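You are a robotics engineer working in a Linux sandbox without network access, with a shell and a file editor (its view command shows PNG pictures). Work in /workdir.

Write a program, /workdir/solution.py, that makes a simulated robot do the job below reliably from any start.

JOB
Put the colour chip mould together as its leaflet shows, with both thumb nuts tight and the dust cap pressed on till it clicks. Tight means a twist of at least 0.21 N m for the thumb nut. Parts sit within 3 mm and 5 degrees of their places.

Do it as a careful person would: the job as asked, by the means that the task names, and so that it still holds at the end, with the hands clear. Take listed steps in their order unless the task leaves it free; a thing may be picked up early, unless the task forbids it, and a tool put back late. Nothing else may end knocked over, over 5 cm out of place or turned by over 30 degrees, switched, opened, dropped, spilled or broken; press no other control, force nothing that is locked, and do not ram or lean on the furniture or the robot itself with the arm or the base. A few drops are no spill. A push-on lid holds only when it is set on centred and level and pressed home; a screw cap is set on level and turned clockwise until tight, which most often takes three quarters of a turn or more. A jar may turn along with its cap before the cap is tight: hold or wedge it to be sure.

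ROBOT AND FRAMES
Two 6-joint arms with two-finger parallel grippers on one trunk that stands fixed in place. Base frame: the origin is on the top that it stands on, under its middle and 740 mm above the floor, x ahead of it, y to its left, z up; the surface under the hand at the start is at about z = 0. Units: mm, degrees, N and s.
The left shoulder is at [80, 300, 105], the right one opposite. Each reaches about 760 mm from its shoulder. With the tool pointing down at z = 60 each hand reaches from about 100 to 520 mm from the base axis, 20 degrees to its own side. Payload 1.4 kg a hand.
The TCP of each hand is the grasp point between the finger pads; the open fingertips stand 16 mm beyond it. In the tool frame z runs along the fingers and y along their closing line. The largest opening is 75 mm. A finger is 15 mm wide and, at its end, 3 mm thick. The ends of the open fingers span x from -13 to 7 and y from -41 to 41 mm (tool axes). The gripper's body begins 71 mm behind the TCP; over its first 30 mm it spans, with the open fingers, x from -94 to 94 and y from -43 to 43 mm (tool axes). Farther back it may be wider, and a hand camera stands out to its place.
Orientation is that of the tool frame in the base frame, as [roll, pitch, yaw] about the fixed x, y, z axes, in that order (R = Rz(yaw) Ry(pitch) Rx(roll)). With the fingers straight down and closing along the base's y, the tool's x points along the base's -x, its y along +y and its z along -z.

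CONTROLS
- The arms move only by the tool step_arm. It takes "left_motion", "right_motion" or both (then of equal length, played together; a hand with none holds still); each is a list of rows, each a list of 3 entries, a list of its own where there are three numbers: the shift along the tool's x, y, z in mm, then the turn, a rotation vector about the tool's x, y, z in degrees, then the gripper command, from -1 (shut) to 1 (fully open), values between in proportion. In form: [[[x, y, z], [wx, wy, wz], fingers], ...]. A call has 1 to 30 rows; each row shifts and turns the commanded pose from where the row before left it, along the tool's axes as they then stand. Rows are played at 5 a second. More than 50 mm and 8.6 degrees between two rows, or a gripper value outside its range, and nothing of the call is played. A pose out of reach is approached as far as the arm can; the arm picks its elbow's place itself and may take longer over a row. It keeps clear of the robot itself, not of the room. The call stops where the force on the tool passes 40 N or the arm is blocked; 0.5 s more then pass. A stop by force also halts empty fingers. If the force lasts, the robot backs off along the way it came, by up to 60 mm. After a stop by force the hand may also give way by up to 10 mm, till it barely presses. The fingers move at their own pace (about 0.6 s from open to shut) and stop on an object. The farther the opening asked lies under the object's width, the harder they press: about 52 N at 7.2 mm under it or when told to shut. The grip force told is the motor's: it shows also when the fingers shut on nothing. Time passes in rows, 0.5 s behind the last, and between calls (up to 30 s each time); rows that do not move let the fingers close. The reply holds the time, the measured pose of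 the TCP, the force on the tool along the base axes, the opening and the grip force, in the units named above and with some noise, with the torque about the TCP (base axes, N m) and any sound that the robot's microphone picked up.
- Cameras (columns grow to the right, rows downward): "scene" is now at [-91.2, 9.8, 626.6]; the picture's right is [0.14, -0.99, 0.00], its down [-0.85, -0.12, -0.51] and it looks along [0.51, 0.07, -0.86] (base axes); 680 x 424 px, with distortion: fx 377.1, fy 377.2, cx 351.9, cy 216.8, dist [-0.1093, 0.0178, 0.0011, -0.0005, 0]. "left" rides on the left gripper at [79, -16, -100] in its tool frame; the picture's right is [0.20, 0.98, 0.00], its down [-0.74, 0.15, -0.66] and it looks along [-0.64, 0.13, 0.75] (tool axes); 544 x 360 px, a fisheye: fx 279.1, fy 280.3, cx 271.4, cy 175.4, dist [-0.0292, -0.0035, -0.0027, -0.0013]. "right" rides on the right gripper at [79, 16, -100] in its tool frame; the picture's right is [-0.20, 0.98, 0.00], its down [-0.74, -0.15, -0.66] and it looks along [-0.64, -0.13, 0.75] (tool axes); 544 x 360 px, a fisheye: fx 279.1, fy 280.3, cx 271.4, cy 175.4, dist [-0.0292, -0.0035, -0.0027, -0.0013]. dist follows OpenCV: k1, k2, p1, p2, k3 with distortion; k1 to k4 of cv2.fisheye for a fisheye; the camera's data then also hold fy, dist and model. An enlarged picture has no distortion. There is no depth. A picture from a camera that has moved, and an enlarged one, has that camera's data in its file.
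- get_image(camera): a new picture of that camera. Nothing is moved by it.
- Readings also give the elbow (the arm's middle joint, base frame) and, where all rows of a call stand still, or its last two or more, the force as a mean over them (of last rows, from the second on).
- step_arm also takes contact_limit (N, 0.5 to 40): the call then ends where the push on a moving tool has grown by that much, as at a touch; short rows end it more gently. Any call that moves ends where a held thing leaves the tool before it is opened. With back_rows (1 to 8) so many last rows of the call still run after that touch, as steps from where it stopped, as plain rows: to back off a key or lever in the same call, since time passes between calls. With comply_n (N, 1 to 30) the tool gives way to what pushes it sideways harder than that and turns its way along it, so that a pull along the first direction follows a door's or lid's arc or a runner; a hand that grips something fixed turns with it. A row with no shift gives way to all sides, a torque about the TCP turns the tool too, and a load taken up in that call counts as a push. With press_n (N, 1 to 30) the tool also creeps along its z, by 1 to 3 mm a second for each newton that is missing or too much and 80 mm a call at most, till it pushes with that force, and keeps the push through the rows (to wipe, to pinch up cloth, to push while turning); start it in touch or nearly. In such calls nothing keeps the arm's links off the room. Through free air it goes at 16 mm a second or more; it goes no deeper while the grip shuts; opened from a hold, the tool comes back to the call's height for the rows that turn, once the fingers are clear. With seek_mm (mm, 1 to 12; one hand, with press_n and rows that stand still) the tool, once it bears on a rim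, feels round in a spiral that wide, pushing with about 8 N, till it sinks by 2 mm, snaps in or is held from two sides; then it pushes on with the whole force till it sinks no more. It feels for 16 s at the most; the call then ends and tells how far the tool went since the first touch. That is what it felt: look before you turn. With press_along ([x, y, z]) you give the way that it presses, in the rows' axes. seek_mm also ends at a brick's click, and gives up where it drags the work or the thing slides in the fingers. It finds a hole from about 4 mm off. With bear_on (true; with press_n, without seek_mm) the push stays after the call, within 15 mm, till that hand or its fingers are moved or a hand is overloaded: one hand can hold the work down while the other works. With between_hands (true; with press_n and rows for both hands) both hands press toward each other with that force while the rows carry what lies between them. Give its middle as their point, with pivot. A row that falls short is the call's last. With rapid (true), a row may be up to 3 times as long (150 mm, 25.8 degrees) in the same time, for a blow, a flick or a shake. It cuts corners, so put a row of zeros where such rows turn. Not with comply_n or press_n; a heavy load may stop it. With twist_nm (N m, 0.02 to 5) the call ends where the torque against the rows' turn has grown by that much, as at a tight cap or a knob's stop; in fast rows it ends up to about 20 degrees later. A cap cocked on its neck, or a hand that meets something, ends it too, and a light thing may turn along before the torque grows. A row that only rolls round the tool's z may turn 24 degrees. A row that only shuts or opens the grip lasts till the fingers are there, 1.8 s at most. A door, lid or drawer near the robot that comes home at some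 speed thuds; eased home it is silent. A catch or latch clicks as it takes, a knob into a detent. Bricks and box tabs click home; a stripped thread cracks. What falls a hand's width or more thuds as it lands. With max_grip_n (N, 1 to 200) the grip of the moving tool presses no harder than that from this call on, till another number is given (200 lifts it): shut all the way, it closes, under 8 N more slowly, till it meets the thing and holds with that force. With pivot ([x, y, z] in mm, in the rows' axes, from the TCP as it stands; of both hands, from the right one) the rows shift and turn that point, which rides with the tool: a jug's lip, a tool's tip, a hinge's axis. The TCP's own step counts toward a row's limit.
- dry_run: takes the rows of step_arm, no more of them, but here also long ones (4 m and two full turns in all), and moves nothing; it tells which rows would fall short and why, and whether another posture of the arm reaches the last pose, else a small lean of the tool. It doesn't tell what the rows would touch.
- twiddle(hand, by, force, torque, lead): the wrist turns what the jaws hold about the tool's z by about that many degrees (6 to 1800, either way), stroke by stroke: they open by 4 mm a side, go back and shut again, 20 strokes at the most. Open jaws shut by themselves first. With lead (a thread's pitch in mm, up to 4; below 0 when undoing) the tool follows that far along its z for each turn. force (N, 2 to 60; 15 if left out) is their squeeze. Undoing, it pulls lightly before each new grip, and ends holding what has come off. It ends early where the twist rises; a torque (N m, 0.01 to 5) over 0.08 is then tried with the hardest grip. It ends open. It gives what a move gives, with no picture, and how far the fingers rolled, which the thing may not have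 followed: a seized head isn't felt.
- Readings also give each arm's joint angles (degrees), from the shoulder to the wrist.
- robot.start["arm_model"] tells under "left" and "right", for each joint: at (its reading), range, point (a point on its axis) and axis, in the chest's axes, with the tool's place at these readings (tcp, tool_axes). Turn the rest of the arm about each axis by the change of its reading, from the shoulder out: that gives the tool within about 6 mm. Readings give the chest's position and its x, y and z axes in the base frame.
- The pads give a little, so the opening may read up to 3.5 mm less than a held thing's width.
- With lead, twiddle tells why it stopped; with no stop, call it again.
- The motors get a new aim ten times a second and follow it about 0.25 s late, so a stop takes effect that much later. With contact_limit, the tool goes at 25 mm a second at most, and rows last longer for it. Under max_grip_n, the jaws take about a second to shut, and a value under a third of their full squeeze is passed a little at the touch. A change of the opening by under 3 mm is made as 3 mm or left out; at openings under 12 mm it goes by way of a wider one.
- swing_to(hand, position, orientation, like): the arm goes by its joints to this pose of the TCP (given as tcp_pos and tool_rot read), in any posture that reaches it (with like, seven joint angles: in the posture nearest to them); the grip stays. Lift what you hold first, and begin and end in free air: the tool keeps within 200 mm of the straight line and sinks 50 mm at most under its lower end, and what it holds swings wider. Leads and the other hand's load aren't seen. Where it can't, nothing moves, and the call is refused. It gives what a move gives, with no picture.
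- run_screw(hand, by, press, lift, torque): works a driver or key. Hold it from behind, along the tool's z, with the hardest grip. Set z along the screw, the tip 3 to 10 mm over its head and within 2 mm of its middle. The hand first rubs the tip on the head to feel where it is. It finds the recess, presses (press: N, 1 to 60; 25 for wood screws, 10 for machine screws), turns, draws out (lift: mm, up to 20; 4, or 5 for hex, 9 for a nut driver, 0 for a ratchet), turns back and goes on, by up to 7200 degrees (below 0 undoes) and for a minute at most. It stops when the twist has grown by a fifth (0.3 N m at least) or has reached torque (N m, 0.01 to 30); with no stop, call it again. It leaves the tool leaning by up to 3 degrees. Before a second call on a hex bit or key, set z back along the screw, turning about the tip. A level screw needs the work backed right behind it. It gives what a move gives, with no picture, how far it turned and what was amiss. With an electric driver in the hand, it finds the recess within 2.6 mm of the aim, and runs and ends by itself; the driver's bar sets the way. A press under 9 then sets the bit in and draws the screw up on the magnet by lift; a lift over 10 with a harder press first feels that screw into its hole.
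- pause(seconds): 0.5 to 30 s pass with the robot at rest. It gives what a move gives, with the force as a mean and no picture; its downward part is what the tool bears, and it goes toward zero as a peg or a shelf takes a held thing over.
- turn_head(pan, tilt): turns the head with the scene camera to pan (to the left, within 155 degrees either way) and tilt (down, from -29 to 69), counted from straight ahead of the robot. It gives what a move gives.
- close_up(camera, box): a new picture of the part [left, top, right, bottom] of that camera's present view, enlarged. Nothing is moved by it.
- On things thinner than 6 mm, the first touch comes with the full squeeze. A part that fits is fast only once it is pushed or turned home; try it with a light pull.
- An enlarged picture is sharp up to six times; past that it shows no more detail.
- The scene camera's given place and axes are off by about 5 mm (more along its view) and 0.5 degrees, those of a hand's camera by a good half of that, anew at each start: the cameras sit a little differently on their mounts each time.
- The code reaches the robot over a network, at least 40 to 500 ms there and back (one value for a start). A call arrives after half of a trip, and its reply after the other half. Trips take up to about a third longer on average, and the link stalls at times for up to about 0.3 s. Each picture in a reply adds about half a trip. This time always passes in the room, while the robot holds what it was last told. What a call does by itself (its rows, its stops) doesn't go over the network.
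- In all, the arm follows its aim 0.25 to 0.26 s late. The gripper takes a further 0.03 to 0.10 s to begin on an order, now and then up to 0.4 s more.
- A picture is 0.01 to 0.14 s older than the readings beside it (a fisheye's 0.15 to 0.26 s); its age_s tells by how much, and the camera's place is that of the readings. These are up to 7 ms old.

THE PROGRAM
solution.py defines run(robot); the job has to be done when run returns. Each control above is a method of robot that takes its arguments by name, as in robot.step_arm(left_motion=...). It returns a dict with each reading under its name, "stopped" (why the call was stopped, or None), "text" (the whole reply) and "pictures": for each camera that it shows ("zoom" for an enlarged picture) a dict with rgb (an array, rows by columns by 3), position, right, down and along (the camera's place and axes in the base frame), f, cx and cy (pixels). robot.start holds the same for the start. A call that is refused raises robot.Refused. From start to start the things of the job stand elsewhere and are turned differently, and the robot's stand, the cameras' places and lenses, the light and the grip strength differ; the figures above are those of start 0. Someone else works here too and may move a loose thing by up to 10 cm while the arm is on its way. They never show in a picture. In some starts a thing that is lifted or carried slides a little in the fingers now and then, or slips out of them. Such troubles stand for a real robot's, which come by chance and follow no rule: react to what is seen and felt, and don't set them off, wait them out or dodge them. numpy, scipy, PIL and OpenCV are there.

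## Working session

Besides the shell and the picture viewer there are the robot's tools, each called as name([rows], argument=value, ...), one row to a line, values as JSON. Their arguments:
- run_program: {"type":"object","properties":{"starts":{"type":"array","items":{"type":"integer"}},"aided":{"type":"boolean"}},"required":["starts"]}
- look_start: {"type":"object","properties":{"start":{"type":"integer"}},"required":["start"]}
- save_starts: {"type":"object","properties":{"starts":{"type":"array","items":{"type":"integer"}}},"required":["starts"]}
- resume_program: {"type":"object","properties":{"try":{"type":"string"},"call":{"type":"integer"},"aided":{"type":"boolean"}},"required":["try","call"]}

Start 0 reads:
clock: 0.0
left_tcp_pos: [398.6, 296.6, 116.6]
left_tool_rot: [-179.7, -0.8, -179.9]
left_contact_force: [-0.2, -0.1, 0.4]
left_ft_torque: [0.0, 0.02, -0.02]
left_opening: 75.0
left_grasp_force: 0.1
left_joint angles: [0.4, 25.6, 0.0, 75.1, 80.1, 89.7, 0.4]
left_elbow: [194.0, 298.8, 343.0]
right_tcp_pos: [394.8, -296.4, 123.7]
right_tool_rot: [179.7, -2.4, 179.9]
right_contact_force: [0.8, 0.1, 1.1]
right_ft_torque: [0.01, 0.02, 0.03]
right_opening: 75.0
right_grasp_force: 0.0
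right_joint angles: [0.4, 26.4, 0.0, 72.7, 83.3, 89.7, 0.5]
right_elbow: [196.9, -298.9, 341.9]
chest position: [-0.0, -0.0, 104.8]
chest axes: [[1.0, 0.0, 0.0], [0.0, 1.0, 0.0], [0.0, 0.0, 1.0]]
head pan, tilt: [8.1, 59.1]
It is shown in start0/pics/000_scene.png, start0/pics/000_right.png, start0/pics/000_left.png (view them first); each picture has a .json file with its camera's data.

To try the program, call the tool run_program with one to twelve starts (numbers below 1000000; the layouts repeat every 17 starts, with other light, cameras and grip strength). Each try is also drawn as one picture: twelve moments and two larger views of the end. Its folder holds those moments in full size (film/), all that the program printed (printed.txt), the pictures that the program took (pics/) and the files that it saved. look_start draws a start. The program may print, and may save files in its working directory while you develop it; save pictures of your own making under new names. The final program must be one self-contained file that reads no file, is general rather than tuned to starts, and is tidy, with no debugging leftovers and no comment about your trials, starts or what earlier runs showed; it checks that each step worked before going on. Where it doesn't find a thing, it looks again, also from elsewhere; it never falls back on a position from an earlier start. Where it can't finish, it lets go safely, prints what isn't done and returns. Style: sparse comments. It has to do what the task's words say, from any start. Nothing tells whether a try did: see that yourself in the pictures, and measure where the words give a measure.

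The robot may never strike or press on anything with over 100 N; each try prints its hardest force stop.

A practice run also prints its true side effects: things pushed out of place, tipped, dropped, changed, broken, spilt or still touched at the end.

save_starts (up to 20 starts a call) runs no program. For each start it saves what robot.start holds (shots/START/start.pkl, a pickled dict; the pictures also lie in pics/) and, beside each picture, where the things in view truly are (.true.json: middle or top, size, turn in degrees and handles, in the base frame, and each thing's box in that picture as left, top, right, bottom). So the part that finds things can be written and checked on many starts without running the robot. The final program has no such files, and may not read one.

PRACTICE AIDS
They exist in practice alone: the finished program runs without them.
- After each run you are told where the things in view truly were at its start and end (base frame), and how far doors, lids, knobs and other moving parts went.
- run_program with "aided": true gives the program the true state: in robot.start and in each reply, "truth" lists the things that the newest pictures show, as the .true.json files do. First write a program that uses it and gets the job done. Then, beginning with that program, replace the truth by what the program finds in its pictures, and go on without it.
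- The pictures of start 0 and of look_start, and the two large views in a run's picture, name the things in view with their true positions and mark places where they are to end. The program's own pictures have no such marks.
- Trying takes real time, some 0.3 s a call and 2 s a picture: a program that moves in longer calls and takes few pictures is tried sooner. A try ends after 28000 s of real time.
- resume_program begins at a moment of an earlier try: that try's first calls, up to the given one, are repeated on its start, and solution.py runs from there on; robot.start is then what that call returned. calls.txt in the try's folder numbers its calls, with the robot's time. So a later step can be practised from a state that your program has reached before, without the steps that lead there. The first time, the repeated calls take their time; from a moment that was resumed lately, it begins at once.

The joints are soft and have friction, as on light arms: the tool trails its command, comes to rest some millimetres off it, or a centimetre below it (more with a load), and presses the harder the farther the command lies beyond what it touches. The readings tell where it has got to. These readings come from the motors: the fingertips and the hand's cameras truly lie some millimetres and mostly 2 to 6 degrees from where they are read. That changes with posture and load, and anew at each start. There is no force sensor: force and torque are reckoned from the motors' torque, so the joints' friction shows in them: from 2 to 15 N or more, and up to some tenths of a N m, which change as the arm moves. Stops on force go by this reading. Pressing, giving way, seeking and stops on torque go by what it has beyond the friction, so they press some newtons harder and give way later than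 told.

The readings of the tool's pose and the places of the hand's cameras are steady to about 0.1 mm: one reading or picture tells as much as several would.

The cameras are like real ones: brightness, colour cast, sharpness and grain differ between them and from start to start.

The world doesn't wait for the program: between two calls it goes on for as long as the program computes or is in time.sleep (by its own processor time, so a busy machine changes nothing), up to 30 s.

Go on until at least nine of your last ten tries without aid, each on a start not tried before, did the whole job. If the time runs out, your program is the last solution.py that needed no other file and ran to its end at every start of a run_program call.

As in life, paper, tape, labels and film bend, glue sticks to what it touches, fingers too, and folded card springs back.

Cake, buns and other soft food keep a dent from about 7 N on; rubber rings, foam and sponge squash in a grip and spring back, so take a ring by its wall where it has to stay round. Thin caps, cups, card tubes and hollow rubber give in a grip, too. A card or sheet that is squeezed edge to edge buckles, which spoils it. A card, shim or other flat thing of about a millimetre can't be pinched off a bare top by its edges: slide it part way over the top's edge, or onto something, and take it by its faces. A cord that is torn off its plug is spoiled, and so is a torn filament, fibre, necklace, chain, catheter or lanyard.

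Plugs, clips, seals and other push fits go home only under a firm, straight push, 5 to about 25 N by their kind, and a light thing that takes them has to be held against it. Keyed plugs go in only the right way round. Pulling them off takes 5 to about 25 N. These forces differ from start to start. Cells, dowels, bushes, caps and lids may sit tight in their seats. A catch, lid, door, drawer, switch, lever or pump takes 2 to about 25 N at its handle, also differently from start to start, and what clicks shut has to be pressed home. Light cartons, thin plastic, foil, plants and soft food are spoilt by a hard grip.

```bash
cd /workdir; ls -laR . | head -50; cat start0/pics/*.json; nproc; free -g; python3 -c "import cv2, numpy, scipy; print(cv2.__version__, numpy.__version__, scipy.__version__)"
```

```text
.:
total 16
drwxr-xr-x  4 agent agent 4096 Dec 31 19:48 .
drwxr-xr-x 22 root  root  4096 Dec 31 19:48 ..
drwxr-xr-x  2 agent agent 4096 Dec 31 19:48 pics
drwxr-xr-x  3 agent agent 4096 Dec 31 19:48 start0

./pics:
total 8
drwxr-xr-x 2 agent agent 4096 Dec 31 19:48 .
drwxr-xr-x 4 agent agent 4096 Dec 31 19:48 ..

./start0:
total 12
drwxr-xr-x 3 agent agent 4096 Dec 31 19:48 .
drwxr-xr-x 4 agent agent 4096 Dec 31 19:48 ..
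drwxr-xr-x 2 agent agent 4096 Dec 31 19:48 pics

./start0/pics:
total 956
drwxr-xr-x 2 agent agent   4096 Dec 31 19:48 .
drwxr-xr-x 3 agent agent   4096 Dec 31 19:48 ..
-rw-r--r-- 1 agent agent    275 Jan  1  1970 000_left.json
-rw-r--r-- 1 agent agent 279636 Jan  1  1970 000_left.png
-rw-r--r-- 1 agent agent    274 Jan  1  1970 000_right.json
-rw-r--r-- 1 agent agent 261405 Jan  1  1970 000_right.png
-rw-r--r-- 1 agent agent    270 Jan  1  1970 000_scene.json
-rw-r--r-- 1 agent agent 412197 Jan  1  1970 000_scene.png
{"position": [321.1, 280.3, 217.0], "right": [-0.2057, 0.9787, -0.0023], "down": [0.7478, 0.1586, 0.6448], "along": [0.6313, 0.1309, -0.7644], "f": 279.1, "cx": 271.4, "cy": 175.4, "fy": 280.3, "dist": [-0.0292, -0.0035, -0.0027, -0.0013], "model": "fisheye", "age_s": 0.216}{"position": [320.7, -281.6, 227.3], "right": [0.2029, 0.9792, -0.0044], "down": [0.7653, -0.1558, 0.6245], "along": [0.6109, -0.13, -0.781], "f": 279.1, "cx": 271.4, "cy": 175.4, "fy": 280.3, "dist": [-0.0292, -0.0035, -0.0027, -0.0013], "model": "fisheye", "age_s": 0.216}{"position": [-91.2, 9.8, 626.6], "right": [0.1409, -0.99, 0.0], "down": [-0.8491, -0.1209, -0.5142], "along": [0.5091, 0.0725, -0.8577], "f": 377.1, "cx": 351.9, "cy": 216.8, "fy": 377.2, "dist": [-0.1093, 0.0178, 0.0011, -0.0005, 0], "model": "radial", "age_s": 0.046}2
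               total        used        free      shared  buff/cache   available
Mem:               3           0           3           0           0           3
Swap:              0           0           0
4.12.0 2.3.5 1.16.1
```

View /workdir/start0/pics/000_scene.png

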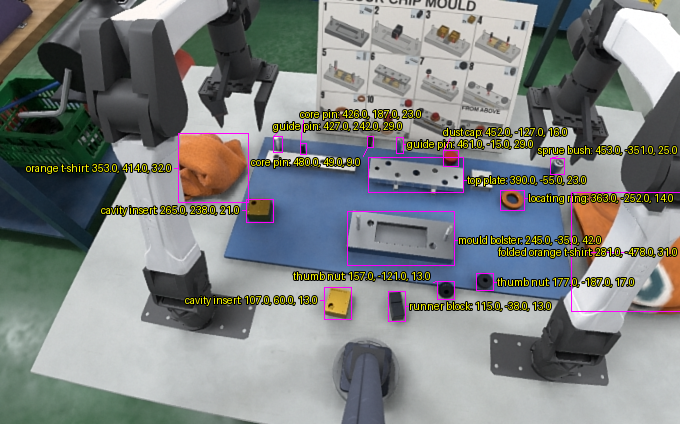

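View /workdir/start0/pics/000_right.png

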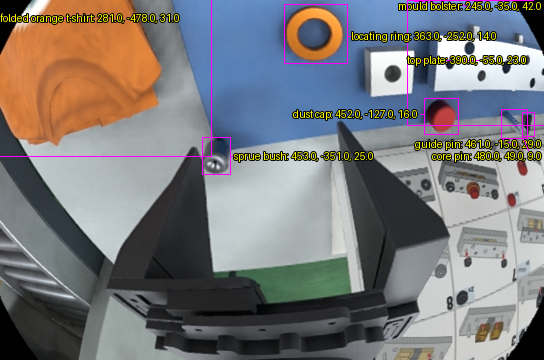

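View /workdir/start0/pics/000_left.png

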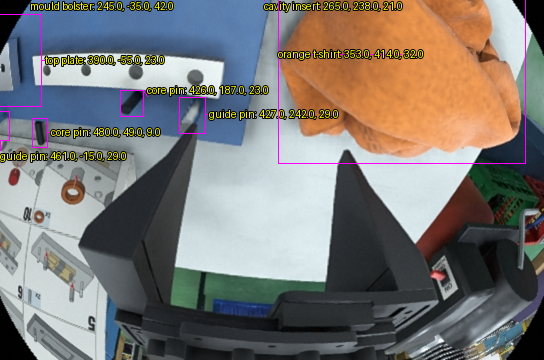

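save_starts(starts=[0,1,2,3,4,5,6,7,8,9,10,11,12,13,14,15,16])

```text
shots/0: start.pkl, pics/000_scene.true.json, pics/000_right.true.json, pics/000_left.true.json
shots/1: start.pkl, pics/000_scene.true.json, pics/000_right.true.json, pics/000_left.true.json
shots/2: start.pkl, pics/000_scene.true.json, pics/000_right.true.json, pics/000_left.true.json
shots/3: start.pkl, pics/000_scene.true.json, pics/000_right.true.json, pics/000_left.true.json
shots/4: start.pkl, pics/000_scene.true.json, pics/000_right.true.json, pics/000_left.true.json
shots/5: start.pkl, pics/000_scene.true.json, pics/000_right.true.json, pics/000_left.true.json
shots/6: start.pkl, pics/000_scene.true.json, pics/000_right.true.json, pics/000_left.true.json
shots/7: start.pkl, pics/000_scene.true.json, pics/000_right.true.json, pics/000_left.true.json
shots/8: start.pkl, pics/000_scene.true.json, pics/000_right.true.json, pics/000_left.true.json
shots/9: start.pkl, pics/000_scene.true.json, pics/000_right.true.json, pics/000_left.true.json
shots/10: start.pkl, pics/000_scene.true.json, pics/000_right.true.json, pics/000_left.true.json
shots/11: start.pkl, pics/000_scene.true.json, pics/000_right.true.json, pics/000_left.true.json
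shots/12: start.pkl, pics/000_scene.true.json, pics/000_right.true.json, pics/000_left.true.json
shots/13: start.pkl, pics/000_scene.true.json, pics/000_right.true.json, pics/000_left.true.json
shots/14: start.pkl, pics/000_scene.true.json, pics/000_right.true.json, pics/000_left.true.json
shots/15: start.pkl, pics/000_scene.true.json, pics/000_right.true.json, pics/000_left.true.json
shots/16: start.pkl, pics/000_scene.true.json, pics/000_right.true.json, pics/000_left.true.json
```

```bash
cd /workdir; ls shots/0 shots/0/pics; cat shots/0/pics/000_scene.true.json; echo; python3 -c "
import pickle
d=pickle.load(open('shots/0/start.pkl','rb'))
for k,v in d.items():
    if k=='pictures':
        for c,p in v.items(): print(c,{a:(b if a!='rgb' else b.shape) for a,b in p.items()})
    else: print(k,':',v)
"
```

```text
shots/0:
pics
start.pkl

shots/0/pics:
000_left.json
000_left.png
000_left.true.json
000_right.json
000_right.png
000_right.true.json
000_scene.json
000_scene.png
000_scene.true.json
{"time_s": 0.0, "things": [{"name": "mould bolster", "centre": [245.0, -35.0, 42.0], "size": [190.0, 76.0, 68.0], "yaw": -90.0, "tilt": 0, "foot_top_z": [8.0, 76.0], "box": [347, 211, 454, 265]}, {"name": "cavity insert", "centre": [107.0, 60.0, 13.0], "size": [36.0, 42.0, 26.0], "yaw": 86.0, "tilt": 0, "foot_top_z": [0.0, 26.0], "box": [324, 287, 351, 319]}, {"name": "guide pin", "centre": [427.0, 242.0, 29.0], "size": [12.0, 12.0, 42.0], "yaw": -52.0, "tilt": 0, "foot_top_z": [8.0, 50.0], "box": [273, 136, 282, 152]}, {"name": "core pin", "centre": [426.0, 187.0, 23.0], "size": [10.0, 10.0, 29.0], "yaw": 95.0, "tilt": 0, "foot_top_z": [8.0, 37.0], "box": [300, 143, 306, 154]}, {"name": "cavity insert", "centre": [265.0, 238.0, 21.0], "size": [36.0, 42.0, 26.0], "yaw": 6.0, "tilt":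 0, "foot_top_z": [8.0, 34.0], "box": [246, 199, 273, 222]}, {"name": "guide pin", "centre": [461.0, -15.0, 29.0], "size": [12.0, 12.0, 42.0], "yaw": -37.0, "tilt": 0, "foot_top_z": [8.0, 50.0], "box": [396, 137, 403, 153]}, {"name": "core pin", "centre": [480.0, 49.0, 9.0], "size": [10.0, 10.0, 29.0], "yaw": 95.0, "tilt": 83, "foot_top_z": [0.0, 17.0], "box": [367, 136, 373, 147]}, {"name": "runner block", "centre": [115.0, -38.0, 13.0], "size": [20.0, 42.0, 26.0], "yaw": -75.0, "tilt": 0, "foot_top_z": [0.0, 26.0], "box": [388, 291, 405, 321]}, {"name": "top plate", "centre": [390.0, -55.0, 23.0], "size": [190.0, 52.0, 14.0], "yaw": -90.0, "tilt": 0, "foot_top_z": [16.0, 30.0], "box": [368, 157, 463, 192]}, {"name": "sprue bush", "centre": [453.0, -351.0, 25.0], "size": [24.0, 24.0, 34.0], "yaw": -113.0, "tilt": 0, "foot_top_z": [8.0, 42.0], "box": [550, 158, 564, 174]}, {"name": "locating ring", "centre": [363.0, -252.0, 14.0], "size": [44.0, 44.0, 11.0], "yaw": 6.0, "tilt": 0, "foot_top_z": [8.0, 19.0], "box": [500, 190, 524, 210]}, {"name": "dust cap", "centre": [452.0, -127.0, 16.0], "size": [30.0, 30.0, 16.0], "yaw": -146.0, "tilt": 0, "foot_top_z": [8.0, 24.0], "box": [443, 150, 458, 166]}, {"name": "thumb nut", "centre": [157.0, -121.0, 13.0], "size": [28.0, 28.0, 18.0], "yaw": 79.0, "tilt": 53, "foot_top_z": [-7.0, 32.0], "box": [437, 281, 454, 299]}, {"name": "thumb nut", "centre": [177.0, -187.0, 17.0], "size": [28.0, 28.0, 18.0], "yaw": 115.0, "tilt": 0, "foot_top_z": [8.0, 26.0], "box": [476, 273, 493, 290]}, {"name": "orange t-shirt", "centre": [353.0, 414.0, 32.0], "corners": [[438.0, 334.0, 14.0], [361.0, 547.0, 6.0], [255.0, 448.0, 2.0], [298.0, 324.0, 33.0]], "top_z": 86.0, "own_corners": [[393.0, 367.0, 2.0], [353.0, 431.0, 1.0], [372.0, 525.0, 7.0],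 [422.0, 445.0, 13.0]], "lies_open": 0.19, "neck": [374.0, 534.0, 4.0], "box": [178, 133, 248, 202]}, {"name": "folded orange t-shirt", "centre": [281.0, -478.0, 31.0], "size": [215.0, 244.0, 21.0], "yaw": -89.0, "tilt": 0, "foot_top_z": [21.0, 41.0], "box": [571, 192, 699, 311]}]}
stopped : None
text : clock: 0.0
left_tcp_pos: [398.6, 296.6, 116.6]
left_tool_rot: [-179.7, -0.8, -179.9]
left_contact_force: [-0.2, -0.1, 0.4]
left_ft_torque: [0.0, 0.02, -0.02]
left_opening: 75.0
left_grasp_force: 0.1
left_joint angles: [0.4, 25.6, 0.0, 75.1, 80.1, 89.7, 0.4]
left_elbow: [194.0, 298.8, 343.0]
right_tcp_pos: [394.8, -296.4, 123.7]
right_tool_rot: [179.7, -2.4, 179.9]
right_contact_force: [0.8, 0.1, 1.1]
right_ft_torque: [0.01, 0.02, 0.03]
right_opening: 75.0
right_grasp_force: 0.0
right_joint angles: [0.4, 26.4, 0.0, 72.7, 83.3, 89.7, 0.5]
right_elbow: [196.9, -298.9, 341.9]
chest position: [-0.0, -0.0, 104.8]
chest axes: [[1.0, 0.0, 0.0], [0.0, 1.0, 0.0], [0.0, 0.0, 1.0]]
head pan, tilt: [8.1, 59.1]
clock : 0.0
left_tcp_pos : [398.6, 296.6, 116.6]
left_tool_rot : [-179.7, -0.8, -179.9]
left_contact_force : [-0.2, -0.1, 0.4]
left_ft_torque : [0.0, 0.02, -0.02]
left_opening : 75.0
left_grasp_force : 0.1
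left_joint angles : [0.4, 25.6, 0.0, 75.1, 80.1, 89.7, 0.4]
left_elbow : [194.0, 298.8, 343.0]
right_tcp_pos : [394.8, -296.4, 123.7]
right_tool_rot : [179.7, -2.4, 179.9]
right_contact_force : [0.8, 0.1, 1.1]
right_ft_torque : [0.01, 0.02, 0.03]
right_opening : 75.0
right_grasp_force : 0.0
right_joint angles : [0.4, 26.4, 0.0, 72.7, 83.3, 89.7, 0.5]
right_elbow : [196.9, -298.9, 341.9]
chest position : [-0.0, -0.0, 104.8]
chest axes : [[1.0, 0.0, 0.0], [0.0, 1.0, 0.0], [0.0, 0.0, 1.0]]
head pan, tilt : [8.1, 59.1]
scene {'position': array([-91.2,   9.8, 626.6]), 'right': array([ 0.1409, -0.99  ,  0.    ]), 'down': array([-0.8491, -0.1209, -0.5142]), 'along': array([ 0.5091,  0.0725, -0.8577]), 'f': 377.1, 'cx': 351.9, 'cy': 216.8, 'fy': 377.2, 'dist': array([-0.1093,  0.0178,  0.0011, -0.0005,  0.    ]), 'model': 'radial', 'age_s': 0.046, 'rgb': (424, 680, 3)}
right {'position': array([ 320.7, -281.6,  227.3]), 'right': array([ 0.2029,  0.9792, -0.0044]), 'down': array([ 0.7653, -0.1558,  0.6245]), 'along': array([ 0.6109, -0.13  , -0.781 ]), 'f': 279.1, 'cx': 271.4, 'cy': 175.4, 'fy': 280.3, 'dist': array([-0.0292, -0.0035, -0.0027, -0.0013]), 'model': 'fisheye', 'age_s': 0.216, 'rgb': (360, 544, 3)}
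left {'position': array([321.1, 280.3, 217. ]), 'right': array([-0.2057,  0.9787, -0.0023]), 'down': array([0.7478, 0.1586, 0.6448]), 'along': array([ 0.6313,  0.1309, -0.7644]), 'f': 279.1, 'cx': 271.4, 'cy': 175.4, 'fy': 280.3, 'dist': array([-0.0292, -0.0035, -0.0027, -0.0013]), 'model': 'fisheye', 'age_s': 0.216, 'rgb': (360, 544, 3)}
arm_model : {'left': {'at': [0.36, 25.63, 0.0, 75.13, 80.08, 89.7, 0.42], 'range': [[-148.0, 173.0], [-88.0, 118.0], [0.0, 0.0], [2.0, 175.0], [-88.0, 88.0], [2.0, 178.0], [-118.0, 118.0]], 'point': [[60.0, 300.0, -40.9], [80.0, 299.8, 0.0], [80.0, 299.8, 0.0], [194.2, 299.1, 238.1], [446.1, 297.6, 251.3], [484.5, 297.3, 176.7], [444.5, 297.4, 142.0]], 'axis': [[0.0, 0.0, -1.0], [0.0063, 1.0, 0.0], [0.0, 0.0, 0.0], [0.0063, 1.0, 0.0], [0.0063, 1.0, 0.0], [0.9999, -0.0063, -0.0147], [0.0148, 0.0051, 0.9999]], 'slides': [False, False, False, False, False, False, False], 'tcp': [398.5, 296.7, 11.6], 'tool_axes': [[-0.9999, -0.0011, 0.0148], [-0.0012, 1.0, -0.0051], [-0.0148, -0.0051, -0.9999]]}, 'right': {'at': [0.4, 26.37, 0.0, 72.74, 83.27, 89.7, 0.48], 'range': [[-148.0, 173.0], [-88.0, 118.0], [0.0, 0.0], [2.0, 175.0], [-88.0, 88.0], [2.0, 178.0], [-118.0, 118.0]], 'point': [[60.0, -300.0, -40.9], [80.0, -299.8, 0.0], [80.0, -299.8, 0.0], [197.3, -299.0, 236.6], [448.7, -297.2, 257.0], [485.1, -297.0, 181.4], [444.1, -297.1, 147.8]], 'axis': [[0.0, 0.0, 1.0], [-0.007, 1.0, 0.0], [0.0, 0.0, 0.0], [-0.007, 1.0, 0.0], [-0.007, 1.0, 0.0], [-0.9991, -0.007, 0.0415], [-0.0415, 0.0049, -0.9991]], 'slides': [False, False, False, False, False, False, False], 'tcp': [394.7, -296.4, 18.7], 'tool_axes': [[-0.9991, 0.0014, 0.0416], [0.0016, 1.0, 0.0049], [-0.0415, 0.0049, -0.9991]]}}
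```

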